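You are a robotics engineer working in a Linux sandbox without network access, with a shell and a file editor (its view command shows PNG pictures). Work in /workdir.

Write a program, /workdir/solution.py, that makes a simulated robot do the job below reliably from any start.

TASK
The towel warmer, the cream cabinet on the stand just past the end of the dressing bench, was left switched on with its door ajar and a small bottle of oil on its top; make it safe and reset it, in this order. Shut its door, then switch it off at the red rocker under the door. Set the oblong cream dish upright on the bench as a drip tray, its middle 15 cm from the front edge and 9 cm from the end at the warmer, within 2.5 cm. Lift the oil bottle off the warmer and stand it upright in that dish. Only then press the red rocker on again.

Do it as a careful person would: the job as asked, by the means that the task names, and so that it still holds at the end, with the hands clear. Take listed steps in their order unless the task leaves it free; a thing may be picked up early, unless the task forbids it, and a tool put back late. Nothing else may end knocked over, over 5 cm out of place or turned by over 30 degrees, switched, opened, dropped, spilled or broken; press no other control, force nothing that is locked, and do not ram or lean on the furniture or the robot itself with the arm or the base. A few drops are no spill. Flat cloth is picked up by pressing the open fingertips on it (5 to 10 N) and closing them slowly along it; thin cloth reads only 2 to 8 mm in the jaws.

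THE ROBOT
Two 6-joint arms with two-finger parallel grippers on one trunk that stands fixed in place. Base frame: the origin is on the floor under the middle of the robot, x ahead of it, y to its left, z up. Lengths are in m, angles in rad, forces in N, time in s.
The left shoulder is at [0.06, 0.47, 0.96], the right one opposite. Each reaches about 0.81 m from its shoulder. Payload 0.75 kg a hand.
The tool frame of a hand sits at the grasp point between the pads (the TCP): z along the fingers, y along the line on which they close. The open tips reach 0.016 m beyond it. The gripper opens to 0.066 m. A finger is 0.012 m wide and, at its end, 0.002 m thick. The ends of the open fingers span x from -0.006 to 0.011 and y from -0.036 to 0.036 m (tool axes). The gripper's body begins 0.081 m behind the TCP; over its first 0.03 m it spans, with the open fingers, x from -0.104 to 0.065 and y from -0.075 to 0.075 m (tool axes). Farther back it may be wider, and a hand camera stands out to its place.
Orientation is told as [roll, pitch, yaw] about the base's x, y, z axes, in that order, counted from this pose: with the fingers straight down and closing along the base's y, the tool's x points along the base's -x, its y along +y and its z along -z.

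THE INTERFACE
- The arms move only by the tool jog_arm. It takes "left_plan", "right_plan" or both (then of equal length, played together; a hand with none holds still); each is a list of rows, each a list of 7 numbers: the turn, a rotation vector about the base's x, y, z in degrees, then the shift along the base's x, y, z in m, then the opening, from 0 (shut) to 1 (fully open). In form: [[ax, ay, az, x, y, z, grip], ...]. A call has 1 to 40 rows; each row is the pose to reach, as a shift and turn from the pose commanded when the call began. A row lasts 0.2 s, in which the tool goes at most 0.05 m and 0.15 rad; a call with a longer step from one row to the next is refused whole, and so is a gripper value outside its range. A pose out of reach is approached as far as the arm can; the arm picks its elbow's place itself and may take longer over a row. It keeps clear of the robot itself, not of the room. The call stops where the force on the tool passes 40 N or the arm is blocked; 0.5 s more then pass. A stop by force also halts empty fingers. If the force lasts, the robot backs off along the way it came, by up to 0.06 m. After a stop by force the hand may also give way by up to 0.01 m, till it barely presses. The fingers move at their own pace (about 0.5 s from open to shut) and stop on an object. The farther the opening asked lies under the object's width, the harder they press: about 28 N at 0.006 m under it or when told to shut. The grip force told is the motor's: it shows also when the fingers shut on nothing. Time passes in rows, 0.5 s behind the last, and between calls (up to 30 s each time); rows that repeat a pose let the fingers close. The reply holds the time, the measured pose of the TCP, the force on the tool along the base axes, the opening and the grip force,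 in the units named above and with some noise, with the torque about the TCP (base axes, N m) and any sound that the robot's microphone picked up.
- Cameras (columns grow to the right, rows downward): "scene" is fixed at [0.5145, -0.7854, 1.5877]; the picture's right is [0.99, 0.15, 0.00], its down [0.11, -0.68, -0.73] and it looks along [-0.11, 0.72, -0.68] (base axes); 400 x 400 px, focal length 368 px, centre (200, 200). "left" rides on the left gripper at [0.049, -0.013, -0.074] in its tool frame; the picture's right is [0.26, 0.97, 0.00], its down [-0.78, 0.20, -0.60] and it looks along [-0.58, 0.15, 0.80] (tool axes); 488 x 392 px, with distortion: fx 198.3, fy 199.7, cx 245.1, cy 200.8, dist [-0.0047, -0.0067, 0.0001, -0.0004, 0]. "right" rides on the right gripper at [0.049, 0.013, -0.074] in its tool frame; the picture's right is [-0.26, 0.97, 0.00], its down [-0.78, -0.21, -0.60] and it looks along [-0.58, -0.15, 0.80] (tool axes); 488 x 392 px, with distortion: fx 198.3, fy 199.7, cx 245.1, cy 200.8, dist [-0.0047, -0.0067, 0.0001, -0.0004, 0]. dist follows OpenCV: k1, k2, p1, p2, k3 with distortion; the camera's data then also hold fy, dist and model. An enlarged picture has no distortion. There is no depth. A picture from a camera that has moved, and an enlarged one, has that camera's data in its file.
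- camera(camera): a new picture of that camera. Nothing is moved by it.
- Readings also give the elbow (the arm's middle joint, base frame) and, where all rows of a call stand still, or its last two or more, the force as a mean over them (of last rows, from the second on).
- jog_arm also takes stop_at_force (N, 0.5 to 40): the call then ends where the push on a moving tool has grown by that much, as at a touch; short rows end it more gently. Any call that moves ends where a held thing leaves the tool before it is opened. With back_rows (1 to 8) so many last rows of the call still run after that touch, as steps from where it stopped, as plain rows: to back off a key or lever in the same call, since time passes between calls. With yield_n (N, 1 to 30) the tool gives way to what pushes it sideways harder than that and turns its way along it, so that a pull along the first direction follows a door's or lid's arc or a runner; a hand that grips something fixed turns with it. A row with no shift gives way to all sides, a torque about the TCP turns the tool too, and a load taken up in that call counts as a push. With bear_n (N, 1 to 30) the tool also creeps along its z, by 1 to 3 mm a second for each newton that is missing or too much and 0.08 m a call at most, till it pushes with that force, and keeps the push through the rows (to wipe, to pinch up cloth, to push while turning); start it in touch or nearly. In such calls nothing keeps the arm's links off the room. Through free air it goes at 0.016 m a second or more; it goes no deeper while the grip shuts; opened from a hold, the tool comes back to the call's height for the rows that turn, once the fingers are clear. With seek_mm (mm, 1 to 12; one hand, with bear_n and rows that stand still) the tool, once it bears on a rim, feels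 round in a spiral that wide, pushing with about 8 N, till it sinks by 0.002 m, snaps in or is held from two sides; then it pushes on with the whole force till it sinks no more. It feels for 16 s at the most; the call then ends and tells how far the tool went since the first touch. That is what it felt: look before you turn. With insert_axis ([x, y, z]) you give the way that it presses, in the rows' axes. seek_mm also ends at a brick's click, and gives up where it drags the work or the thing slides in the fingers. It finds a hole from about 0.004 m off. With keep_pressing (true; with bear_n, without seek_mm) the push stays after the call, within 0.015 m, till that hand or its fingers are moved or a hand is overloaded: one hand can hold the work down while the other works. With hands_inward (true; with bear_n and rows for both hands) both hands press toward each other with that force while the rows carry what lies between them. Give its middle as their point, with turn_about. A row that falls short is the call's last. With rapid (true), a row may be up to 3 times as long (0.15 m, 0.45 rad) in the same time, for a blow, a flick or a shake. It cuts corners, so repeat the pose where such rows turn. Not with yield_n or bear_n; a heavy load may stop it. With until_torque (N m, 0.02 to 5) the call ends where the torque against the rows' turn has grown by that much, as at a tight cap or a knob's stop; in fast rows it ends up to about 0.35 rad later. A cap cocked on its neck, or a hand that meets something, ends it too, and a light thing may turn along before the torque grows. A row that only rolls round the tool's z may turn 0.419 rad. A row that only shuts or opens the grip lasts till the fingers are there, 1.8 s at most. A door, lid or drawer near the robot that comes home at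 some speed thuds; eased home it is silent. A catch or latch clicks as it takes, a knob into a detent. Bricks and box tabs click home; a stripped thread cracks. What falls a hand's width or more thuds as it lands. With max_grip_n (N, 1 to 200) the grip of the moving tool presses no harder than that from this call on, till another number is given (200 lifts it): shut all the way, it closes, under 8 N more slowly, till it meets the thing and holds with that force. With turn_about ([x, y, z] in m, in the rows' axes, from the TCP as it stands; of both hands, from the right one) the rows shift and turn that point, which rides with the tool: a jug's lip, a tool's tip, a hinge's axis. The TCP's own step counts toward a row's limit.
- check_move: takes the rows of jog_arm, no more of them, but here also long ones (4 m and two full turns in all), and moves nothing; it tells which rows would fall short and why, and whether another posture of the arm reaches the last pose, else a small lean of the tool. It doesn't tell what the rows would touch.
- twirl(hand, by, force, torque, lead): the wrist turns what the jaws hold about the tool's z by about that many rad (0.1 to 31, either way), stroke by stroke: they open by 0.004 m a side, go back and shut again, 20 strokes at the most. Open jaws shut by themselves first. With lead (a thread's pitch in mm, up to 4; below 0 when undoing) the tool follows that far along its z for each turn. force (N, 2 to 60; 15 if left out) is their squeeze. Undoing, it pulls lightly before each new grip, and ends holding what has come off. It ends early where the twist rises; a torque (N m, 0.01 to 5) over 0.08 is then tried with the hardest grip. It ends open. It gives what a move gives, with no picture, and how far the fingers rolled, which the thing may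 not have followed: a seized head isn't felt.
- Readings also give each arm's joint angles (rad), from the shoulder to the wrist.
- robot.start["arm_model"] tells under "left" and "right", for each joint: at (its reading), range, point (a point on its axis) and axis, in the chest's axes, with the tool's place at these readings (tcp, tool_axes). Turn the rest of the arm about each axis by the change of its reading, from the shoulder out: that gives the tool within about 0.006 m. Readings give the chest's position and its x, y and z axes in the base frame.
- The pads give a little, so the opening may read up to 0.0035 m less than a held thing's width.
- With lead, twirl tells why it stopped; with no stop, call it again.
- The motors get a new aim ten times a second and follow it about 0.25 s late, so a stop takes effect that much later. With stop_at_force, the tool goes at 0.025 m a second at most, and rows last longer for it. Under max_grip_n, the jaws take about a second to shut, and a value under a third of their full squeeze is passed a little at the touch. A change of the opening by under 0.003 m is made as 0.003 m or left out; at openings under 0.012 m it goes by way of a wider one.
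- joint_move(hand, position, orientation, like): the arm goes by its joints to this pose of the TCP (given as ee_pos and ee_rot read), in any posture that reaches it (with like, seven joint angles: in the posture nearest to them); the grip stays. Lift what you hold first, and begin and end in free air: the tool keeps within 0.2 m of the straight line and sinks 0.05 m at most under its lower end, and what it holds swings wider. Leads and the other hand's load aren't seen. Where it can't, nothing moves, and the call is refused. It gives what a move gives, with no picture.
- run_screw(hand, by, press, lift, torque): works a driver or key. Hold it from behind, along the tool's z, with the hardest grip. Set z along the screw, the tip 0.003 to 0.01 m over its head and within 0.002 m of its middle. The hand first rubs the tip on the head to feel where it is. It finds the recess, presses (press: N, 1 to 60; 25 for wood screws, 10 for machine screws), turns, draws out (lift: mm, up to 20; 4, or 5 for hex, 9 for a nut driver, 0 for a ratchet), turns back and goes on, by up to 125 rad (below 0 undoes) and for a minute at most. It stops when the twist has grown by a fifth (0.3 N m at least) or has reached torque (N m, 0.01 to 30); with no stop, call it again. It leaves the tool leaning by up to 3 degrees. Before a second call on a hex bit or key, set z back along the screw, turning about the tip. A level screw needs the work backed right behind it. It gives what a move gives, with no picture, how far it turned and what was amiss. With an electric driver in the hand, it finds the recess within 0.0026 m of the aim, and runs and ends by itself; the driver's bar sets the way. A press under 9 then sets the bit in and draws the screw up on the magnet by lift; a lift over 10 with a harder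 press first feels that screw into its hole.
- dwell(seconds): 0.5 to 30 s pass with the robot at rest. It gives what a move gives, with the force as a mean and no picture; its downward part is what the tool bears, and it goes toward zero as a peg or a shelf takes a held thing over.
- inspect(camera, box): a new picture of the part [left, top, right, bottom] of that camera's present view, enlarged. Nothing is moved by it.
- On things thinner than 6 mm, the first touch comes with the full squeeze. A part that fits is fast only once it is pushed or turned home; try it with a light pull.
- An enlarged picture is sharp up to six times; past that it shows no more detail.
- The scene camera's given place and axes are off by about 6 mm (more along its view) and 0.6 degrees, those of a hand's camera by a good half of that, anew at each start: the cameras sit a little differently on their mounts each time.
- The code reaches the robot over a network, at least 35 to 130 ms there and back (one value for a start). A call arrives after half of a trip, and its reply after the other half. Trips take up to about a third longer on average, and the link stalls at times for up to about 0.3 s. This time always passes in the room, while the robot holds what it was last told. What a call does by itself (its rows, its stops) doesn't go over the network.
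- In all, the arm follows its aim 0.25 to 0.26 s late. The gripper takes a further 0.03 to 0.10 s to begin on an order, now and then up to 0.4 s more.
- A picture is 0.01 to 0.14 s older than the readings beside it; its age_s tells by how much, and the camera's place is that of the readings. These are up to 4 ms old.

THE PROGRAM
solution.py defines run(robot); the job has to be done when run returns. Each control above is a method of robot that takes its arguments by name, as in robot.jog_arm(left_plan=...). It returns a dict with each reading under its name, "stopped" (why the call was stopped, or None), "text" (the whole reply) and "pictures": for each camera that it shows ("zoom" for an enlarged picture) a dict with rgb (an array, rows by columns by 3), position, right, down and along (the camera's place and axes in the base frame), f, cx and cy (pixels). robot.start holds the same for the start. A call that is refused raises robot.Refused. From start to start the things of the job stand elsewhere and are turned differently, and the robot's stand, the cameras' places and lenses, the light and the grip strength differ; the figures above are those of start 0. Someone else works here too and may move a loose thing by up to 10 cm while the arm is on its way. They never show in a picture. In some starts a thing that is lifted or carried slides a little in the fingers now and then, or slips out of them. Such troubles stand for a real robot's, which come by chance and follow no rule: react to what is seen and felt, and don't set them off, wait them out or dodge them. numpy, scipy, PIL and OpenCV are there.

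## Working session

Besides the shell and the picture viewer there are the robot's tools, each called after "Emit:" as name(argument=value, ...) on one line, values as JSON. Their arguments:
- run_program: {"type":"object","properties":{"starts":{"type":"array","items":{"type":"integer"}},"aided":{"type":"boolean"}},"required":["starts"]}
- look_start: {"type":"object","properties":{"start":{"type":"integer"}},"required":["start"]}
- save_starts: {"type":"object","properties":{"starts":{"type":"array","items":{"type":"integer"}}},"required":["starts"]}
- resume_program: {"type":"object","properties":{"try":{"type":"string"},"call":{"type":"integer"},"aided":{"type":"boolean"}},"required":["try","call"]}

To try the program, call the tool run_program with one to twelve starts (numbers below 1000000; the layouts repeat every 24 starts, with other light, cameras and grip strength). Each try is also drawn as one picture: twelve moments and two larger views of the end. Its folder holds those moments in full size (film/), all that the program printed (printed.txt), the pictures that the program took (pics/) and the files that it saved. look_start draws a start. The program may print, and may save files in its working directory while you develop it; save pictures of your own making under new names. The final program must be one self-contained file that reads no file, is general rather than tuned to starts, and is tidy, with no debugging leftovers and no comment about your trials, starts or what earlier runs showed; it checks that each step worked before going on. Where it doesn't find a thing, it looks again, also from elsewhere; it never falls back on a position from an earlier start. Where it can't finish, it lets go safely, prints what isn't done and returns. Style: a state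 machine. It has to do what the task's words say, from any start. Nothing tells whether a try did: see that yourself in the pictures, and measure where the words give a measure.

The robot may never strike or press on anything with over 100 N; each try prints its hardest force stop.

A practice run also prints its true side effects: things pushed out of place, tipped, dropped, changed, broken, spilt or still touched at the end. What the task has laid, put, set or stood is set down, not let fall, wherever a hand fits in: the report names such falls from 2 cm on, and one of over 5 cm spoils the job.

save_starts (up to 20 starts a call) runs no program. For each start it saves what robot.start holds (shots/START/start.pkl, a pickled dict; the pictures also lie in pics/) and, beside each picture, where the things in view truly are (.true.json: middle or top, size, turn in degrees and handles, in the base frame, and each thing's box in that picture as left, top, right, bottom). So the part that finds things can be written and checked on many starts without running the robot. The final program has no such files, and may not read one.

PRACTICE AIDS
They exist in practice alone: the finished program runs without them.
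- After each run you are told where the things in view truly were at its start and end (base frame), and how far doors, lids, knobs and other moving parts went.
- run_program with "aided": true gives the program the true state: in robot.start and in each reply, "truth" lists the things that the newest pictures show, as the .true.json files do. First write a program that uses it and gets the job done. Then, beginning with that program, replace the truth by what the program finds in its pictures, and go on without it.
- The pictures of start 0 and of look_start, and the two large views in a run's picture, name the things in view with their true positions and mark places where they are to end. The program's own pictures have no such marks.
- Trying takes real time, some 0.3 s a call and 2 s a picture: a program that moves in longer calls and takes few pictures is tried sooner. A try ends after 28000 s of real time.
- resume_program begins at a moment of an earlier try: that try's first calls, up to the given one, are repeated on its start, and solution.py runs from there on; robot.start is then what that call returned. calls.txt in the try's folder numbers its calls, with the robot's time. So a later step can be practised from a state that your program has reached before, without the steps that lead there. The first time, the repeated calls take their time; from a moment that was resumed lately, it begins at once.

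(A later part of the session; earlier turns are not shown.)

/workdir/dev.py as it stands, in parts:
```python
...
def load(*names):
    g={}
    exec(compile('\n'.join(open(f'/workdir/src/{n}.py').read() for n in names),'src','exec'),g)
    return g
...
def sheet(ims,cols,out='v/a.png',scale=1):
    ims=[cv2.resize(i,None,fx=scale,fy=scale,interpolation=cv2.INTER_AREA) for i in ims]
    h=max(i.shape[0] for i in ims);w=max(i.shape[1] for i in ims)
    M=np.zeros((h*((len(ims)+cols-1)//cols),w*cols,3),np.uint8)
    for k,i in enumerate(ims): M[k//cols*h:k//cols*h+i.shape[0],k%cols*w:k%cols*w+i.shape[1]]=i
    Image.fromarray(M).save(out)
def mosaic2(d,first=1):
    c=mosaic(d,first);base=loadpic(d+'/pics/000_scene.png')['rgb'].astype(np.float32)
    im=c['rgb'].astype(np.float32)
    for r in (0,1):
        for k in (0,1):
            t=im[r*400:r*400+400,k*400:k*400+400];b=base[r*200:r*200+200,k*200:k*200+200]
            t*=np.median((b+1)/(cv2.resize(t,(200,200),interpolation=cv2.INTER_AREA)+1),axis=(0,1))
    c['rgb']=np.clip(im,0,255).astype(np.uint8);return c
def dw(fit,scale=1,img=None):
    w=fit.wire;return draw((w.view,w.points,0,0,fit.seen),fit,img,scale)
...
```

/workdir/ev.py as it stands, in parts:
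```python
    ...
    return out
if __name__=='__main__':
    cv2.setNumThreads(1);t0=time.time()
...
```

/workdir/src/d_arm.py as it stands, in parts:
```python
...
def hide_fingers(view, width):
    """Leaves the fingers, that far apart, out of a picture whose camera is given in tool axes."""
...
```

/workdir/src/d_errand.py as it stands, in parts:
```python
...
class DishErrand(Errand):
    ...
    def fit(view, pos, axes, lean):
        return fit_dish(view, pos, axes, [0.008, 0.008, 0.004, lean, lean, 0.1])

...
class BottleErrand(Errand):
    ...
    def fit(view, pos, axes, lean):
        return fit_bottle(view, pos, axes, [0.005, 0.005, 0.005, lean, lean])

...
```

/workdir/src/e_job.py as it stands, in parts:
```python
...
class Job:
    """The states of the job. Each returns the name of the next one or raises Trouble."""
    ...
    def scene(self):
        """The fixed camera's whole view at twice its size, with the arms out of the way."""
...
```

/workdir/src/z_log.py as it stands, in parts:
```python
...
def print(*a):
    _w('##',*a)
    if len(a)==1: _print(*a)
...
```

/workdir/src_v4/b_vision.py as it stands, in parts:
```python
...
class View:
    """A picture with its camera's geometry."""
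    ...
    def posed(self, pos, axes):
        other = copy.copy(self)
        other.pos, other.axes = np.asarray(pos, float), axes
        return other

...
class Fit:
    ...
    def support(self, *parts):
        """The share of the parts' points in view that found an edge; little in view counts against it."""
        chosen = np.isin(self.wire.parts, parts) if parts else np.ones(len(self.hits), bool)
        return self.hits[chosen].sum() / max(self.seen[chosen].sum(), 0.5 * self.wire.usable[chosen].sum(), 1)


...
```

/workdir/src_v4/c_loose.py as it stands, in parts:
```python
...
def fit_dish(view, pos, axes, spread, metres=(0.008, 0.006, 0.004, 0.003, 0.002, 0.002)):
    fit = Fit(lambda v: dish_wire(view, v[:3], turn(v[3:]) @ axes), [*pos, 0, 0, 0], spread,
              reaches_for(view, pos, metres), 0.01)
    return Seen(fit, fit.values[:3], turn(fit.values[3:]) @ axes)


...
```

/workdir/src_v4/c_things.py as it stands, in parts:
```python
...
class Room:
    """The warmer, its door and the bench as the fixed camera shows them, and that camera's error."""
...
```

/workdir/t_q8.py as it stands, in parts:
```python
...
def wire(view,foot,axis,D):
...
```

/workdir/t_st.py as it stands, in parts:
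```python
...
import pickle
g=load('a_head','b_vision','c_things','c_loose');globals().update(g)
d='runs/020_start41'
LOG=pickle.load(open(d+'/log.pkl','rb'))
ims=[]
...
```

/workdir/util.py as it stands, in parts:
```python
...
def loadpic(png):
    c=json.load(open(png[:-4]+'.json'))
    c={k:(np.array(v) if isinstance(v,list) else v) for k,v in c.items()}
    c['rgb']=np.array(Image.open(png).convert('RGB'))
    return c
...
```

```bash
cd /workdir && awk '/===== set_dish/{f=1} f' runs/021_start41/log.txt | cut -c1-150 | head -24; echo ======44; awk '/===== fetch_bottle/{f=1} f' runs/021_start44/log.txt | grep -v "truth lid"| cut -c1-200 | head -48; echo =====57;  awk '/===== set_dish/{f=1} /===== fetch_bottle/{f=0} f' runs/021_start57/log.txt | grep -v _play | cut -c1-170 | head -60; grep "## stock" runs/021_start57/log.txt
```

```text
===== set_dish
[74] t=73.4 r grip p=[ 0.1705 -0.6836  1.1568]  w=0.0659 F=[-0.6, 1.1, -0.6] 
[76] t=79.4 r glide p=[ 0.5269 -0.2222  0.9725] err=[-2.5  0.6 -3.3] rot=0.8 w=0.0659 F=[-14.8, -8.4, -2.4] 
[77] t=80.2 r glide p=[ 0.53   -0.2211  0.9749] err=[ 0.5  1.8 -0.8] rot=0.4 w=0.0659 F=[-3.6, -1.4, -5.9] 
[78] look right off=[-0.2  0.2  0.2 -1.5  0.5  2.7]
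[78] sight dish (array([ 0.5934, -0.2004,  0.8471]), 0.0, 0.79, 0.2)
[79] t=82.5 r grip p=[ 0.5306 -0.2203  0.9758]  w=0.0301 F=[0.8, 0.3, -3.1] 
[80] t=84.5 r glide p=[ 0.5657 -0.2583  0.9125] err=[ 0.  -1.2 -0.5] rot=0.7 w=0.0301 F=[2.5, 1.6, 6.6] 
[81] follow dish (array([ 0.5922, -0.2014,  0.8475]), -0.002, 0.68, 0.3)
[82] t=85.9 r glide p=[ 0.5785 -0.2504  0.8947] err=[0.9 1.2 2.7] rot=0.7 w=0.0301 F=[-15.2, -7.0, 1.8] 
[83] follow dish None
[84] t=87.8 r glide p=[ 0.5562 -0.2619  0.9198] err=[-1.7 -1.4 -7.7] rot=1.0 w=0.0301 F=[16.5, 7.4, -4.4] 
[85] t=89.2 r grip p=[ 0.5537 -0.263   0.9189]  w=0.0659 F=[17.6, 7.5, -2.4] 
[86] t=91.2 r glide p=[ 0.5331 -0.2318  0.9659] err=[-1.6 -1.7 -8.4] rot=1.0 w=0.0659 F=[0.1, -0.8, -9.2] 
[87] look right off=[-0.2  0.2  0.2 -1.6  0.5  2.7]
[87] sight dish (array([ 0.5932, -0.2004,  0.8474]), 0.004, 0.76, 0.2)
[88] t=93.4 r grip p=[ 0.5332 -0.2311  0.9669]  w=0.0301 F=[0.8, -0.7, -8.6] 
[89] t=95.4 r glide p=[ 0.5654 -0.2568  0.9126] err=[-0.2  0.5 -0.7] rot=0.6 w=0.0301 F=[3.1, 1.6, 5.9] 
[90] follow dish (array([ 0.5925, -0.2016,  0.8475]), 0.0, 0.68, 0.2)
[91] t=96.7 r glide p=[ 0.5796 -0.2524  0.8945] err=[ 1.5 -0.6  2.5] rot=0.4 w=0.0301 F=[-15.2, -6.4, 1.3] 
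[92] follow dish None
[93] t=98.6 r glide p=[ 0.5585 -0.2636  0.9237] err=[-0.3 -1.2 -3.5] rot=0.5 w=0.0301 F=[17.3, 7.9, -4.3] 
[94] t=100.0 r grip p=[ 0.5565 -0.2649  0.9227]  w=0.0659 F=[12.0, 3.6, -5.0] 
[95] t=102.0 r glide p=[ 0.5338 -0.229   0.9736] err=[-0.7  1.1 -1. ] rot=0.3 w=0.0659 F=[1.4, -0.7, -8.8] 
======44
===== fetch_bottle
[119] t=128.3 l grip p=[0.3018 0.4703 1.1579]  w=0.0659 F=[-1.2, 0.3, -2.0] 
[121] t=133.9 l glide p=[0.5734 0.2376 1.2147] err=[-1.2 -1.8 -1.2] rot=0.5 w=0.0659 F=[-12.6, 4.6, -4.6] 
[122] t=134.7 l glide p=[0.5758 0.2415 1.2142] err=[ 1.2  2.1 -1.7] rot=0.2 w=0.0659 F=[-13.1, 4.7, -5.9] 
[123] look left off=[-0.5 -0.1 -0.1  2.1 -0.7 -1.5]
[123] sight bottle (array([0.6821, 0.1931, 1.1408]), -0.0, 1.0, 3.8)
[124] t=136.8 l grip p=[0.5744 0.2384 1.2148]  w=0.0659 F=[-11.9, 3.6, -4.0] 
[125] t=138.4 l glide p=[0.6376 0.2119 1.2225] err=[-2.3 -0.6 -1.4] rot=0.2 w=0.0659 F=[-17.1, 6.2, -8.7] 
[126] follow bottle (array([0.6819, 0.1933, 1.1411]), -0.0, 0.98, 3.7)
[127] t=139.7 l glide p=[0.6632 0.2009 1.2203] err=[-0.  -1.5 -0.3] rot=0.4 w=0.0659 F=[-19.6, 7.1, -10.2] 
[128] follow bottle (array([0.6808, 0.1939, 1.1412]), -0.0, 0.85, 3.4)
[129] t=141.2 l glide p=[0.6836 0.1948 1.2173] err=[0.1 1.3 0. ] rot=0.3 w=0.0659 F=[-23.1, 9.1, -9.9] 
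[130] follow bottle (array([0.6804, 0.1938, 1.1412]), -0.0, 0.8, 3.0)
      truth bottle [0.68, 0.191, 1.18] 2
[131] t=144.6 l grip p=[0.6846 0.1955 1.218 ]  w=0.0202 F=[-17.7, 6.0, -0.3] 
      truth bottle [0.679, 0.192, 1.192] 2
[132] t=146.0 l glide p=[0.6806 0.1956 1.23  ] err=[ 0.9 -0.1 -7.4] rot=1.0 w=0.0202 F=[26.5, -9.8, 9.0] 
      truth bottle [0.678, 0.192, 1.2] 3
[133] t=147.0 l glide p=[0.6803 0.1964 1.2365] err=[ 0.7  0.7 -0.8] rot=0.3 w=0.0202 F=[-0.9, 0.5, -9.6] 
[134] hold bottle d=[-1.4  0.5  2.7] turn=[ 0.  -3.2 -0.7] up=[-0.044  0.037  0.998] foot=[0.6837 0.1935 1.1615]  0.97
      truth bottle [-8.267, -10.628, -59.997] 86
[135] t=151.2 l glide p=[0.5535 0.0319 1.236 ] err=[27.7 34.3  0.9] rot=4.0 w=0.0 F=[-6.8, 6.0, -5.8] stopped in row 15 (left hand): the held thing left the tool; the commanded pose is now the measure
## fetch the bottle: the left arm was stopped in row 15 (left hand): the held thing left the tool; the commanded pose is now the measured one
## take stock: the bottle has left the fingers
===== take_stock
[137] t=156.2 l glide p=[0.2401 0.3096 1.1633] err=[ 0.7 -1.1  3.2] rot=0.9 w=0.0 F=[8.0, -7.3, 8.5] 
[144] t=162.9 r grip p=[ 0.1669 -0.6842  1.1645]  w=0.0659 F=[-0.3, 4.2, -4.2] 
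[146] t=169.1 r glide p=[ 0.5973 -0.2113  0.9984] err=[-3.5 -1.  -2.4] rot=0.8 w=0.0659 F=[-15.6, -8.0, -1.5] 
[147] t=169.9 r glide p=[ 0.6031 -0.2095  1.0015] err=[2.2 0.8 0.7] rot=0.3 w=0.0659 F=[-17.1, -8.0, -2.8] 
[148] look right off=[-0.1  0.1  0.1  1.3  0.3  1.7]
[149] t=171.6 r glide p=[ 0.5699 -0.2257  1.0275] err=[ 3.9  1.4 -4.9] rot=0.5 w=0.0659 F=[16.9, 8.3, 0.6] 
[150] look right off=[-0.3  0.1  0.1  1.3  0.3  1.6]
[151] t=173.4 r glide p=[ 0.5795 -0.2749  1.0295] err=[-3.8 -0.  -3. ] rot=1.0 w=0.0659 F=[17.6, 8.2, 2.6] 
[152] look right off=[-0.5  0.1  0.1  1.3  0.3  1.4]
[153] t=175.8 r glide p=[ 0.5388 -0.1821  1.0322] err=[-0.6  1.4 -0.3] rot=0.2 w=0.0659 F=[-15.7, -9.4, -6.3] 
[154] look right off=[-0.6  0.1  0.1  1.3  0.3  1.4]
[154] sight bottle None
[155] t=179.5 r glide p=[ 0.2641 -0.3449  1.1604] err=[-1.6  1.9  0.3] rot=0.8 w=0.0659 F=[1.2, 0.4, -8.7] 
[157] t=183.3 r grip p=[ 0.1682 -0.6826  1.1624]  w=0.0659 F=[-0.6, 5.3, -6.2] 
[159] t=190.0 r glide p=[ 0.5071 -0.0747  0.9398] err=[-5.1 -1.4 -0.4] rot=0.4 w=0.0659 F=[-12.5, -10.8, 0.9] 
[160] t=190.8 r glide p=[ 0.513  -0.0713  0.9397] err=[ 0.8  1.9 -0.6] rot=0.4 w=0.0659 F=[-14.9, -12.2, -1.1] 
[161] look right off=[-0.6  0.1  0.1  1.3  0.3  1.4]
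[162] t=192.5 r glide p=[ 0.4817 -0.0991  0.9695] err=[-0.9  0.  -1.7] rot=0.3 w=0.0659 F=[13.5, 11.3, -2.0] 
[163] look right off=[-0.5  0.1  0.1  1.3  0.3  1.4]
[164] t=194.2 r glide p=[ 0.5127 -0.1404  0.9694] err=[ 0.5 -0.  -1.8] rot=0.2 w=0.0659 F=[9.8, 8.5, -4.1] 
[165] look right off=[-0.4  0.1  0.1  1.2  0.3  1.5]
[166] t=196.5 r glide p=[ 0.4468 -0.0664  0.9704] err=[ 1.2 -1.9 -0.8] rot=0.6 w=0.0659 F=[-10.4, -12.8, -2.2] 
[167] look right off=[-0.4  0.1  0.1  1.2  0.3  1.5]
=====57
===== set_dish
[73] t=73.6 r grip p=[ 0.1655 -0.6865  1.1699]  w=0.0661 F=[0.5, -0.6, 0.2] 
[75] t=78.7 r glide p=[ 0.4806 -0.355   0.9762] err=[ 0.8 -1.9  2.1] rot=0.4 w=0.0661 F=[2.6, 0.9, 5.9] 
[76] t=79.6 r glide p=[ 0.4795 -0.3518  0.972 ] err=[-0.2  1.3 -2.1] rot=0.3 w=0.0661 F=[3.8, 0.4, 5.7] 
[77] look right off=[-0.  -0.3 -0.3 -0.7 -1.   0.7]
[77] sight dish (array([ 0.5527, -0.3367,  0.8515]), -0.001, 0.79, 0.1)
[78] t=82.0 r grip p=[ 0.4792 -0.3504  0.9718]  w=0.03 F=[0.5, -1.5, 2.9] 
[79] t=83.8 r glide p=[ 0.5317 -0.394   0.9231] err=[-1.7  0.5  2.2] rot=0.7 w=0.03 F=[-15.5, 0.8, -2.0] 
[80] follow dish (array([ 0.552 , -0.3363,  0.8533]), 0.002, 0.8, 0.2)
[81] t=85.2 r glide p=[ 0.5429 -0.3862  0.9002] err=[0.3 0.9 0.6] rot=0.4 w=0.03 F=[-15.2, -1.3, 1.5] 
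[82] follow dish (array([ 0.5516, -0.3365,  0.8536]), 0.002, 0.72, 0.2)
[83] t=86.7 r glide p=[ 0.5515 -0.381   0.8775] err=[ 0.4 -0.2 -1.2] rot=0.2 w=0.03 F=[-14.8, -1.9, 2.5] 
[84] follow dish (array([ 0.5518, -0.3362,  0.8535]), 0.001, 0.71, 0.3)
[85] t=89.2 r grip p=[ 0.5533 -0.3792  0.8777]  w=0.0034 F=[-10.5, -1.6, 2.0] 
      truth p dish [0.543, -0.338, 0.875] 2
[86] t=90.9 r glide p=[ 0.5514 -0.3821  0.8921] err=[-0.1 -1.1 -5.4] rot=0.6 w=0.0034 F=[-1.6, 0.8, -11.6] 
      truth p dish [0.544, -0.338, 0.881] 2
[87] t=91.9 r glide p=[ 0.5521 -0.382   0.8971] err=[ 0.6 -1.1 -0.4] rot=0.3 w=0.0031 F=[0.6, 0.0, -11.2] 
[88] hold dish d=[ 1.  -2.3  0.9] turn=[-0.2  0.1  0.4] up=[ 0.005 -0.002  1.   ] foot=[ 0.552  -0.3392  0.8711]  0.35
      truth p dish [0.62, -0.182, 0.876] 2
[89] t=96.4 r glide p=[ 0.6291 -0.2264  0.8938] err=[-2.9  2.4 -3.7] rot=0.7 w=0.0031 F=[-23.5, -9.9, -3.5] 
      truth p dish [0.626, -0.185, 0.882] 2
[90] t=97.2 r glide p=[ 0.6339 -0.229   0.8995] err=[ 1.9 -0.3  2. ] rot=0.3 w=0.0031 F=[0.0, 0.2, -9.2] 
      truth p dish [0.626, -0.185, 0.883] 2
[91] hold dish d=[-0.5 -0.1 -0.3] turn=[ 0.2  0.  -0.3] up=[-0.005  0.007  1.   ] foot=[ 0.6341 -0.1865  0.8738]  0.37
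      truth p dish [0.626, -0.185, 0.88] 2
[92] t=98.5 r glide p=[ 0.6338 -0.2303  0.897 ] err=[ 2.3 -1.7  4. ] rot=0.6 w=0.0031 F=[23.9, 8.4, -1.7] 
[93] hold dish d=[ 1.3  0.8 -0.4] turn=[ 0.5  0.9 -0.5] up=[0.005 0.015 1.   ] foot=[ 0.633  -0.1868  0.8715]  0.31
      truth p dish [0.623, -0.184, 0.87] 1
[94] t=100.2 r glide p=[ 0.6313 -0.2303  0.8861] err=[-0.9 -0.5 -0.3] rot=0.1 w=0.0031 F=[23.1, 8.1, -2.8] 
      truth p dish [0.622, -0.185, 0.864] 1
      truth p dish [0.622, -0.185, 0.863] 1
      truth p dish [0.622, -0.184, 0.863] 1
      truth p dish [0.622, -0.184, 0.862] 1
      truth p dish [0.623, -0.184, 0.863] 1
      truth p dish [0.623, -0.183, 0.862] 1
      truth p dish [0.624, -0.183, 0.862] 0
[101] t=106.0 r feel p=[ 0.6316 -0.2283  0.8782] err=[-0.5  1.5 26.8] rot=0.9 w=0.0031 F=[3.9, 1.2, 9.4] 
[102] t=109.4 r grip p=[ 0.6323 -0.2281  0.879 ]  w=0.0302 F=[6.3, 2.5, 1.0] 
[103] t=111.7 r glide p=[ 0.6015 -0.2467  0.941 ] err=[-2.9  2.1  1.2] rot=0.3 w=0.0302 F=[20.4, 7.3, -1.4] 
===== take_stock
[104] t=115.0 r glide p=[ 0.2797 -0.3785  1.1597] err=[-2.3 -0.  -0.2] rot=0.5 w=0.0302 F=[-0.4, 0.5, -8.6] 
## stock [ 0.6224 -0.1846  0.849 ] [ 0.0003 -0.     -0.001 ] 0.9044117647058824 [0.6789 0.1905 1.1384] 0.9795918367346939 0.005788340888409299
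## stock [ 0.5431 -0.3354  0.847 ] [-0.079  -0.1508 -0.003 ] 0.9779411764705882 [0.679  0.1904 1.1384] 0.9795918367346939 0.005720202067200211
## stock [ 0.6224 -0.1846  0.849 ] [ 0.0003 -0.     -0.001 ] 0.9044117647058824 [0.6789 0.1905 1.1384] 0.9795918367346939 0.005788340888409299
## stock [ 0.6223 -0.1844  0.8486] [ 0.0002  0.0003 -0.0014] 0.9264705882352942 [ 0.5603 -0.0381  0.799 ] 0.8780487804878049 0.008945519546301649
## stock [ 0.6229 -0.1837  0.8485] [ 0.0008  0.0009 -0.0015] 0.8455882352941176 [ 0.6238 -0.1845  0.8587] 0.9487179487179487 0.005876183878072136
```

```bash
cd /workdir && ls runs/021_start44/pics | grep png | sed -n 38,52p | tr '\n' ' '; sed -n 150,165p runs/021_start44/calls.txt; ls runs/021_start44/film; python3 - <<'E'
from dev import *
import glob
f=sorted(glob.glob('runs/021_start44/pics/*.png'))
z=[x for x in f if 'left' in x and '000' not in x]
i=[k for k,x in enumerate(f) if 'left' in x and 140<int(x.split('/')[-1][:3])<165]
print([f[k] for k in i])
k=i[-1]
ims=[np.array(Image.open(x).convert('RGB')) for x in (f[k],f[k+1])]
f2=sorted(glob.glob('runs/020_start44/pics/*.png'))
i=[k for k,x in enumerate(f2) if 'left' in x and 130<int(x.split('/')[-1][:3])<175];k=i[-1]
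ims+=[np.array(Image.open(x).convert('RGB')) for x in (f2[k],f2[k+1])]
sheet(ims,2)
E
awk '/===== fetch_bottle/{f=1} f' runs/020_start44/log.txt | grep -v "truth lid"| cut -c1-200 | sed -n 13,32p
```

```text
135_zoom.png 136_zoom.png 137_zoom.png 143_left.png 146_left.png 148_left.png 151_left.png 155_zoom.png 161_scene.png 162_zoom.png 163_zoom.png 164_zoom.png 165_zoom.png 171_right.png 173_right.png 150 171.6 s camera
151 173.4 s jog_arm
152 173.4 s camera
153 175.8 s jog_arm
154 175.9 s camera
155 179.5 s jog_arm
156 182.1 s joint_move
157 183.3 s jog_arm
158 186.1 s joint_move
159 190.0 s jog_arm
160 190.8 s jog_arm
161 190.9 s camera
162 192.5 s jog_arm
163 192.6 s camera
164 194.2 s jog_arm
165 194.3 s camera
00_0s.png
01_19s.png
02_33s.png
03_57s.png
04_72s.png
05_97s.png
06_115s.png
07_141s.png
08_169s.png
09_211s.png
10_236s.png
11_290s.png
['runs/021_start44/pics/143_left.png', 'runs/021_start44/pics/146_left.png', 'runs/021_start44/pics/148_left.png', 'runs/021_start44/pics/151_left.png']
[128] follow bottle (array([0.6844, 0.1946, 1.1414]), -0.0, 0.98, 0.6)
[129] t=140.0 l grip p=[0.6848 0.1949 1.217 ]  w=0.0202 F=[-19.6, 9.6, -2.9] 
      truth bottle [0.68, 0.189, 1.199] 1
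[130] t=141.3 l glide p=[0.6834 0.1931 1.2363] err=[-0.3 -2.6 -0.2] rot=0.5 w=0.0202 F=[-25.9, 11.0, -14.8] 
[131] hold bottle d=[0.4 1.5 0.3] turn=[-0.1 -0.8  0.3] up=[-0.013  0.009  1.   ] foot=[0.6848 0.1927 1.1608]  0.66
      truth bottle [0.519, -0.005, 1.199] 1
[132] t=145.7 l glide p=[ 0.5251 -0.0008  1.2376] err=[-0.2  1.8  2.1] rot=0.4 w=0.0202 F=[-8.4, 7.6, -3.0] 
[133] hold bottle d=[ 1.1 -1.  -0.7] turn=[-0.   0.6  0.1] up=[ 0.009 -0.006  1.   ] foot=[ 0.524  -0.0008  1.1612]  0.59
      truth bottle [0.526, -0.043, 1.015] 1
[134] t=149.5 l glide p=[ 0.531  -0.0396  1.0536] err=[-0.3  2.4 -2.8] rot=0.5 w=0.0202 F=[2.5, -2.1, 6.3] 
      truth bottle [0.527, -0.044, 1.014] 1
[135] t=150.3 l glide p=[ 0.5312 -0.0413  1.0515] err=[-0.   0.7 -4.9] rot=0.4 w=0.0202 F=[-15.1, 15.2, -1.7] 
[136] hold bottle d=[-1.2  0.4  0.4] turn=[ 0.  -0.4 -0.1] up=[0.002 0.003 1.   ] foot=[ 0.5311 -0.0417  0.9762]  0.63
      truth bottle [0.526, -0.046, 0.888] 2
[137] t=153.0 l glide p=[ 0.5312 -0.0427  0.9272] err=[ 0.5 -0.5  1.9] rot=1.2 w=0.0202 F=[4.2, -2.0, 4.7] 
[138] hold bottle d=[ 1.4 -0.2 -0.2] turn=[-0.1  0.2  0.2] up=[0.013 0.008 1.   ] foot=[ 0.5297 -0.0437  0.8506]  0.91
      truth bottle [0.551, -0.037, 0.866] 0
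[139] t=154.7 l glide p=[ 0.5548 -0.0349  0.9035] err=[-1.5 -2.7  1.9] rot=1.2 w=0.0202 F=[-14.5, 12.2, 5.8] 
      truth bottle [0.551, -0.033, 0.861] 1
[140] t=155.5 l glide p=[ 0.556  -0.0314  0.8998] err=[-0.3  0.7 -1.8] rot=0.8 w=0.0202 F=[15.3, -15.4, -11.6] 
```

View /workdir/v/a.png

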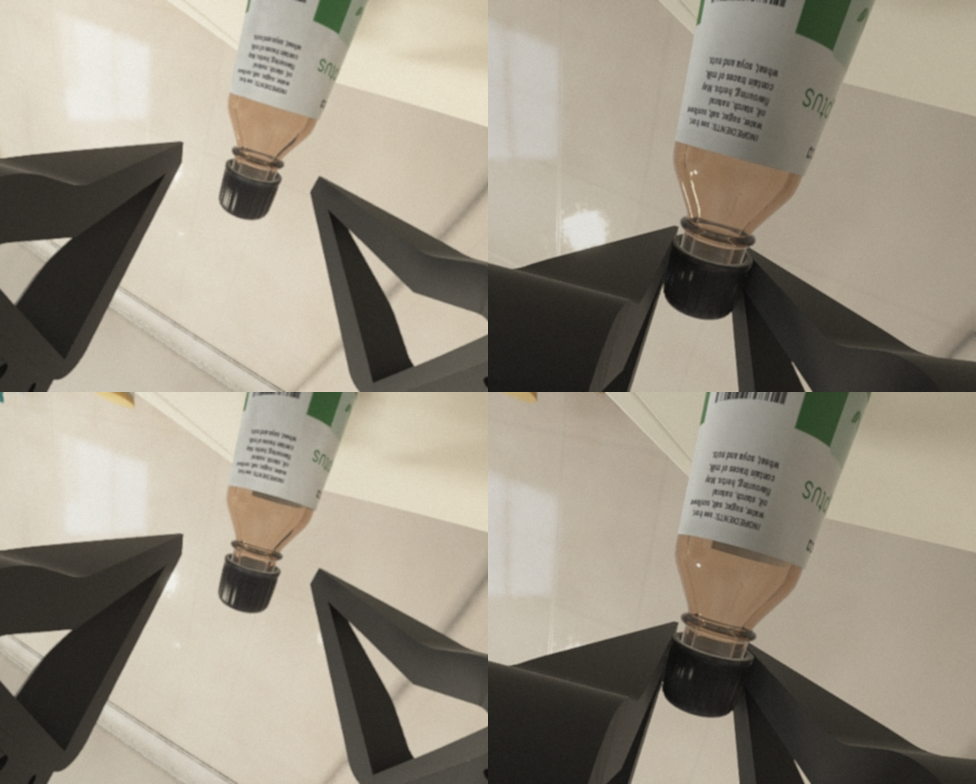

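```bash
cd /workdir && cat > t_sl.py <<'E'
import glob,re,numpy as np,sys
def arr(s): return np.array([float(x) for x in re.findall(r'-?\d+\.?\d*(?:e-?\d+)?',s)])
for d in sorted(sum([glob.glob(f'runs/{r}_*') for r in sys.argv[1:]],[])):
    try: L=open(d+'/log.txt').read().split('\n')
    except Exception: continue
    T={};seq=[];cur=None
    for l in L:
        m=re.match(r'\s+truth (bottle|p dish) (\[[^\]]*\]) (\S+)',l)
        if m: T[m[1]]=(arr(m[2]),m[3]);continue
        if l.startswith('====='): st=l[6:]
        m=re.match(r'\[(\d+)\] t=(\S+) (\w) (glide|feel|grip) p=(\[[^\]]*\]).* w=(\S+)',l)
        if m:
            w=float(m[6]);k='bottle' if .012<w<.026 else 'p dish' if .0015<w<.01 else None
            if k and k in T and st in('set_dish','fetch_bottle','stand_bottle'):
                if cur is None: cur=[st];seq.append(cur)
                cur.append((int(m[1]),(T[k][0]-arr(m[5]))*1e3,int(T[k][1]),w))
            else:
                if cur is not None and 'left the tool' in l: cur.append('LEFT')
                cur=None
    for c in seq:
        v=[x for x in c[1:] if x!='LEFT'];z=np.array([x[1][2] for x in v]);t=[x[2] for x in v];w=[x[3] for x in v]
        if np.ptp(z)>3.5 or max(t)>4 or 'LEFT' in c or np.ptp(w)>.0008: print(d[5:],c[0],v[0][0],'dz',(z-z[0]).round().astype(int).tolist(),'tilt',t,'w',sorted(set(w)),'LEFT'*('LEFT' in c))
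E
python3 t_sl.py 017 018 019 020 021 | cut -c1-260; grep -l "left the tool" runs/*/log.txt
```

```text
017_start0 stand_bottle 170 dz [0, 0, 0, 0, -1, -2, 0, 0] tilt [1, 1, 1, 1, 0, 0, 6, 4] w [0.0212] 
017_start13 stand_bottle 214 dz [0, 1, 1, 1, 0, -1, -1, 1, 0, -2, -2, 0, -1, -2, -1] tilt [1, 2, 3, 4, 5, 5, 1, 9, 6, 1, 2, 9, 5, 1, 3] w [0.0221] 
017_start19 stand_bottle 167 dz [0, 2, 2, 1, 3, 3, 3] tilt [2, 1, 0, 1, 1, 5, 3] w [0.022] 
017_start4 stand_bottle 161 dz [0, 0, 0, 0, 0, 1, 2, 0, 1, 0, -1, 0, 1, 0, 0] tilt [0, 0, 1, 1, 1, 10, 10, 1, 1, 1, 1, 6, 3, 2, 4] w [0.0222] 
017_start8 fetch_bottle 121 dz [0, 2, 0, 1, 1, 2, 2, 1, 1] tilt [0, 0, 5, 5, 4, 5, 5, 5, 3] w [0.0201, 0.0203] 
017_start8 stand_bottle 164 dz [0, 1, 2, 2, 2, 1, 1, 1, 2, 3, 1, 1, 2, 2] tilt [1, 1, 1, 0, 0, 0, 1, 1, 6, 6, 1, 1, 0, 3] w [0.0221] 
018_start11 stand_bottle 171 dz [0, 0, -1, 0, 2, 0, 0, 1, 1, 1, 2, 1, 2, 0, 1, 0, 0, 2, 1] tilt [1, 5, 7, 1, 1, 1, 1, 1, 1, 1, 1, 1, 1, 1, 1, 1, 1, 1, 1] w [0.0218, 0.0222] 
018_start15 fetch_bottle 123 dz [0, 1, 1, 3, 2, 2, 2, 2, 2, 2, 2] tilt [1, 1, 6, 4, 5, 4, 4, 4, 5, 5, 4] w [0.02] 
018_start22 set_dish 86 dz [0, -2, -2] tilt [0, 2, 1] w [0.0032] LEFT
019_start26 set_dish 85 dz [0, 0, 0, -5, -4, -5, -4] tilt [0, 2, 2, 2, 1, 1, 0] w [0.0032] 
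019_start26 fetch_bottle 123 dz [0, 0, 2, 3, 3, 3, 2, 4, 4, 3] tilt [2, 2, 0, 0, 1, 1, 1, 1, 1, 1] w [0.0208] 
019_start28 fetch_bottle 122 dz [0, 1, 0, 0, 0, -2, -2, -2, -3, -3, -2] tilt [2, 2, 3, 3, 3, 1, 1, 1, 2, 1, 1] w [0.0205] 
019_start29 fetch_bottle 137 dz [0, 0, -1, -2, -1, -1, -2, -3, -1, -3] tilt [0, 1, 4, 6, 6, 6, 5, 6, 4, 3] w [0.0207] 
019_start29 stand_bottle 178 dz [0, 0, -1, 1, 1, -1, 0, 0, -1, 0, -1, 0] tilt [1, 7, 7, 1, 0, 0, 0, 1, 1, 1, 1, 1] w [0.0218] 
019_start31 set_dish 93 dz [0, 0, -1] tilt [0, 2, 2] w [0.0032] LEFT
019_start32 fetch_bottle 119 dz [0, 2, 1, 1, 1, 1, 2, 1, 2, 2] tilt [1, 1, 4, 5, 5, 5, 5, 4, 5, 4] w [0.0202] 
019_start33 fetch_bottle 125 dz [0, 1, -13, -14, -13, -15, -13, -14, -15] tilt [0, 0, 10, 6, 0, 1, 2, 0, 0] w [0.0201, 0.0209] 
019_start36 fetch_bottle 124 dz [0, 1, 0, 0, 0, 1, 1, 0, 1, -1] tilt [1, 1, 3, 4, 5, 3, 2, 2, 2, 3] w [0.0195] 
019_start40 stand_bottle 207 dz [0, 1, 2, 1, 1, 2, 3, 2, 2, 2, 2, 1] tilt [7, 2, 3, 0, 1, 2, 2, 1, 2, 2, 1, 0] w [0.0182, 0.0184] 
020_start32 fetch_bottle 121 dz [0, 1, 1, 1, 1, 1, 1, 1, 1, 1, 2] tilt [1, 1, 4, 4, 4, 5, 5, 5, 4, 4, 4] w [0.0202] 
020_start32 stand_bottle 164 dz [0, 0, 3, -2, 0, 0, -1, -1, 0, -1, -1, 0, 0, 0, 1, 0, -1, -1, 0, -1] tilt [1, 1, 1, 1, 6, 6, 1, 1, 0, 0, 1, 2, 0, 0, 1, 0, 1, 0, 0, 0] w [0.0212, 0.0213, 0.0215, 0.0218] 
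021_start44 fetch_bottle 131 dz [0, 0, 2] tilt [2, 2, 3] w [0.0202] LEFT
021_start52 fetch_bottle 119 dz [0, 0, -1, 0, -2, -2, -2, -2, -2, -2, -2] tilt [1, 5, 5, 5, 6, 5, 5, 5, 5, 5, 5] w [0.0197] 
021_start55 set_dish 85 dz [0, -1, -1, -8, -7, -6, -6, -6] tilt [0, 2, 1, 2, 3, 1, 1, 0] w [0.0032] 
021_start55 fetch_bottle 125 dz [0, -1, -2, -2, -1, -2, -1, -2, -1, -2, -2] tilt [1, 1, 5, 6, 5, 6, 5, 1, 1, 1, 1] w [0.0204] 
runs/018_start22/log.txt
runs/019_start31/log.txt
runs/021_start44/log.txt
```

```bash
cd /workdir && cat > t_v.py <<'E'
from dev import *
import pickle,json
g=load('a_head','b_vision','c_things','c_loose','d_arm');globals().update(g)
def handview(d,n):
    LOG=pickle.load(open(d+'/log.pkl','rb'))
    for c,side,pos,axes,w,pose,off in LOG:
        if c==n:
            k=[x[0] for x in LOG if x[1]==side].index(n)
            f=[x for x in sorted(glob.glob(d+f'/pics/*{side}.png')) if '/000_' not in x][k]
            v=View(loadpic(f));p,R=pose
            v=hide_fingers(v.posed((pos-p)@R,R.T@axes),w)
            return v.posed(pos,axes),pose
if __name__=='__main__':
    ims=[]
    for d,n,p in (('runs/021_start41',81,[0.5922,-0.2014,0.8475]),('runs/021_start41',83,[0.5922,-0.2014,0.8475]),('runs/021_start57',82,[0.5516,-0.3365,0.8536]),('runs/021_start57',84,[0.5516,-0.3365,0.8536])):
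        v,pose=handview(d,n)
        s=fit_dish(v,np.array(p),np.eye(3),[0.008,0.008,0.004,0.01,0.01,0.1])
        print(s.pos,s.support,s.fit.support('rim'),s.fit.support('ribs'),s.fit.hits.sum(),s.fit.seen.sum(),s.fit.wire.usable.sum(),np.degrees(np.arcsin(-pose[1][2,2])))
        ims.append(dw(s.fit))
    r=Room(View(mosaic2('runs/021_start57',3)));print(r.warmer,r.corner,[r.fit.support(k) for k in('front','end')])
    ims.append(dw(r.fit)[400:800,150:638])
    r=Room(View(mosaic2('runs/020_start33',3)));print(r.warmer,r.corner,[r.fit.support(k) for k in('front','end')])
    ims.append(dw(r.fit)[400:800,150:638])
    sheet(ims,2)
E
python3 t_v.py; python3 -c "
import json,glob
t=json.load(open(glob.glob('/workdir/shots/0/**/*scene.true.json',recursive=True)[0]));print(t)" | cut -c1-1800
```

```text
[ 0.5923 -0.2013  0.8474] 0.6936936936936937 0.7323943661971831 0.625 77 111 136 55.45842305411796
[ 0.5914 -0.2018  0.848 ] 0.56 0.5873015873015873 0.5135135135135135 56 100 136 54.869169951128335
[ 0.5515 -0.3365  0.8538] 0.7209302325581395 0.75 0.6764705882352942 62 86 136 62.2986707809021
[ 0.5518 -0.3362  0.8536] 0.7638888888888888 0.7291666666666666 0.7692307692307693 55 72 136 62.29261684592091
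[ 0.3596  0.3156 -0.3283] [ 0.0713 -0.2225 -0.3283] [np.float64(0.2222222222222222), np.float64(0.36666666666666664)]
[0.4713 0.1703 0.0004] [ 0.3862 -0.3705  0.0004] [np.float64(0.36666666666666664), np.float64(0.4)]
{'time_s': 0.0, 'things': [{'name': 'towel warmer door', 'centre': [0.488, 0.293, 0.999], 'handles': [[0.365, 0.158, 1.0]], 'moves': 'turns', 'axis': [0.0, 0.0, -1.0], 'pivot': [0.563, 0.488, 0.97], 'now': 25.0, 'shut_open': [0.0, 110.0], 'box': [196, 44, 278, 174]}, {'name': 'soap dish', 'centre': [0.593, -0.429, 0.862], 'size': [0.125, 0.09, 0.024], 'yaw': 180.0, 'tilt': 0, 'foot_top_z': [0.85, 0.874], 'box': [233, 318, 295, 365]}, {'name': 'oil dropper bottle', 'centre': [0.63, 0.19, 1.18], 'size': [0.032, 0.032, 0.08], 'yaw': 180.0, 'tilt': 0, 'foot_top_z': [1.14, 1.22], 'box': [289, 60, 303, 85]}, {'name': 'lid', 'centre': [0.63, 0.19, 1.214], 'size': [0.024, 0.024, 0.018], 'yaw': -180.0, 'tilt': 0, 'foot_top_z': [1.205, 1.223], 'box': [294, 51, 304, 61]}]}
```

View /workdir/v/a.png

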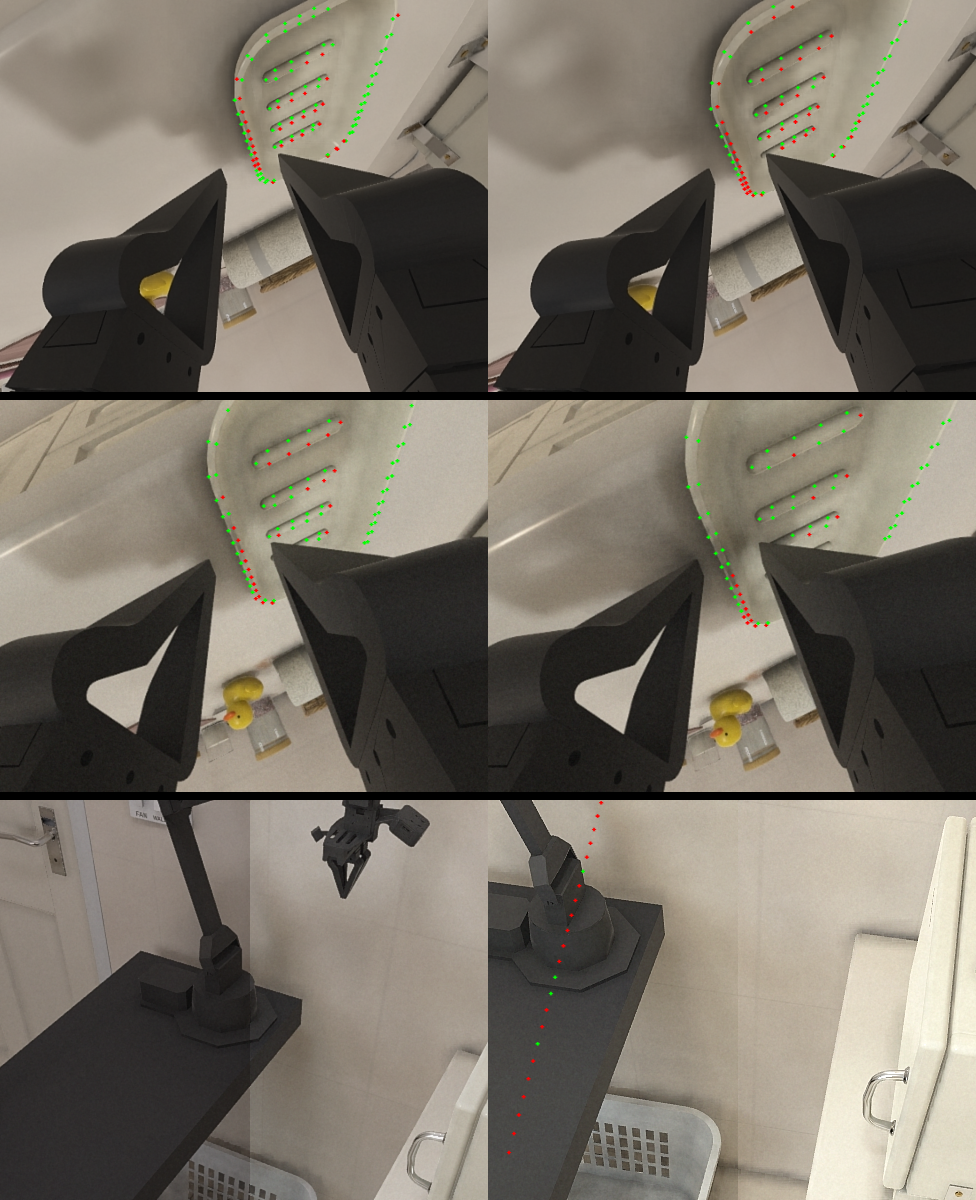

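```bash
cd /workdir && cat >> dev.py <<'E'
def scene_of(d,k=0):
    """k-th scene picture of a run, as Job.scene builds it."""
    import itertools
    f=sorted(glob.glob(d+'/pics/*.png'));i=[j for j,x in enumerate(f) if x.endswith('scene.png') and '/000_' not in x][k]
    plain=loadpic(f[i]);h,w=(s//2 for s in plain['rgb'].shape[:2]);tiles=[]
    for j,(top,left) in enumerate(itertools.product((0,h),(0,w))):
        z=loadpic(f[i+1+j]);small=cv2.resize(z['rgb'],(w,h),interpolation=cv2.INTER_AREA)
        gain=np.median((plain['rgb'][top:top+h,left:left+w]+1.)/(small+1.),axis=(0,1));tiles.append({**z,'rgb':z['rgb']*gain})
    rgb=np.vstack([np.hstack([t['rgb'] for t in row]) for row in (tiles[:2],tiles[2:])])
    return {**tiles[0],'rgb':np.clip(rgb,0,255).astype(np.uint8)}
E
cat > t_v2.py <<'E'
from t_v import *
import re
ims=[]
for d in ('runs/021_start57','runs/020_start33'):
    r=Room(View(scene_of(d)));print(r.warmer,r.corner,[r.fit.support(k) for k in('front','end')],r.fit.wire.view.rgb.shape)
    im=dw(r.fit);H=im.shape[0];ims.append(cv2.resize(im[H//2:,H//5:H*4//5],(600,500)))
sheet(ims,2)
good=[];bad=[];rng=np.random.default_rng(0)
for d in sorted(glob.glob('runs/02[01]_*')+glob.glob('runs/019_*')):
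    txt=open(d+'/log.txt').read();last=None;k=0
    for n,kind,p in re.findall(r'\[(\d+)\] (follow|sight) dish (?:\(array\((\[[^\]]*\])|None)',txt):
        if p: last=np.array(eval(p))
        if kind=='follow' and k<3:
            k+=1
            v,pose=handview(d,int(n));F=lambda q:fit_dish(v,q,np.eye(3),[0.008,0.008,0.004,0.01,0.01,0.1])
            s=F(last);good.append((round(float(s.support),2),d[5:],n,round(float(np.degrees(np.arcsin(-pose[1][2,2]))))))
            for _ in range(8):
                a=rng.uniform(0,6.28);q=last+rng.uniform(.01,.1)*np.array([np.cos(a),np.sin(a),0]);b=F(q)
                if np.linalg.norm(b.pos-s.pos)>.005: bad.append((round(float(b.support),2),round(float(b.fit.support('rim')),2),((b.pos-s.pos)*1e3).round().tolist()))
print(sorted(good)[:14],len(good));print(sorted(bad)[::-1][:20],len(bad))
E
python3 t_v2.py
```

```text
[ 0.6141  0.4864 -0.0011] [ 0.4722 -0.0945 -0.0011] [np.float64(0.8666666666666667), np.float64(0.9666666666666667)] (800, 800, 3)
[0.6098 0.4882 0.0012] [ 0.499  -0.0916  0.0011] [np.float64(0.7857142857142857), np.float64(1.0)] (800, 800, 3)
[(0.06, '020_start34', '78', 63), (0.07, '021_start51', '80', 63), (0.08, '020_start46', '81', 63), (0.09, '020_start42', '79', 63), (0.09, '021_start44', '80', 58), (0.12, '019_start31', '81', 63), (0.2, '019_start29', '80', 63), (0.49, '021_start54', '86', 55), (0.56, '021_start41', '83', 55), (0.58, '021_start45', '82', 54), (0.63, '019_start33', '85', 62), (0.64, '019_start25', '84', 62), (0.64, '020_start43', '84', 62), (0.64, '021_start54', '84', 55)] 108
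[(0.65, 0.56, [-21.0, 0.0, -0.0]), (0.64, 0.56, [-21.0, 0.0, -0.0]), (0.63, 0.63, [-21.0, 0.0, -0.0]), (0.63, 0.53, [-21.0, 0.0, -0.0]), (0.61, 0.58, [-21.0, 1.0, -0.0]), (0.61, 0.58, [-21.0, 0.0, -0.0]), (0.6, 0.6, [-21.0, -0.0, 0.0]), (0.6, 0.6, [-29.0, -0.0, 0.0]), (0.59, 0.72, [-7.0, 0.0, -0.0]), (0.59, 0.64, [-21.0, 0.0, -0.0]), (0.59, 0.54, [-20.0, 3.0, -1.0]), (0.59, 0.53, [21.0, -0.0, -0.0]), (0.58, 0.71, [-7.0, 0.0, -0.0]), (0.56, 0.68, [-7.0, 0.0, -0.0]), (0.56, 0.66, [-7.0, 0.0, -0.0]), (0.55, 0.6, [-8.0, 0.0, -0.0]), (0.55, 0.5, [21.0, 0.0, -0.0]), (0.55, 0.49, [-21.0, -0.0, -0.0]), (0.54, 0.61, [-6.0, 3.0, -3.0]), (0.54, 0.54, [-27.0, 0.0, -0.0])] 860
```

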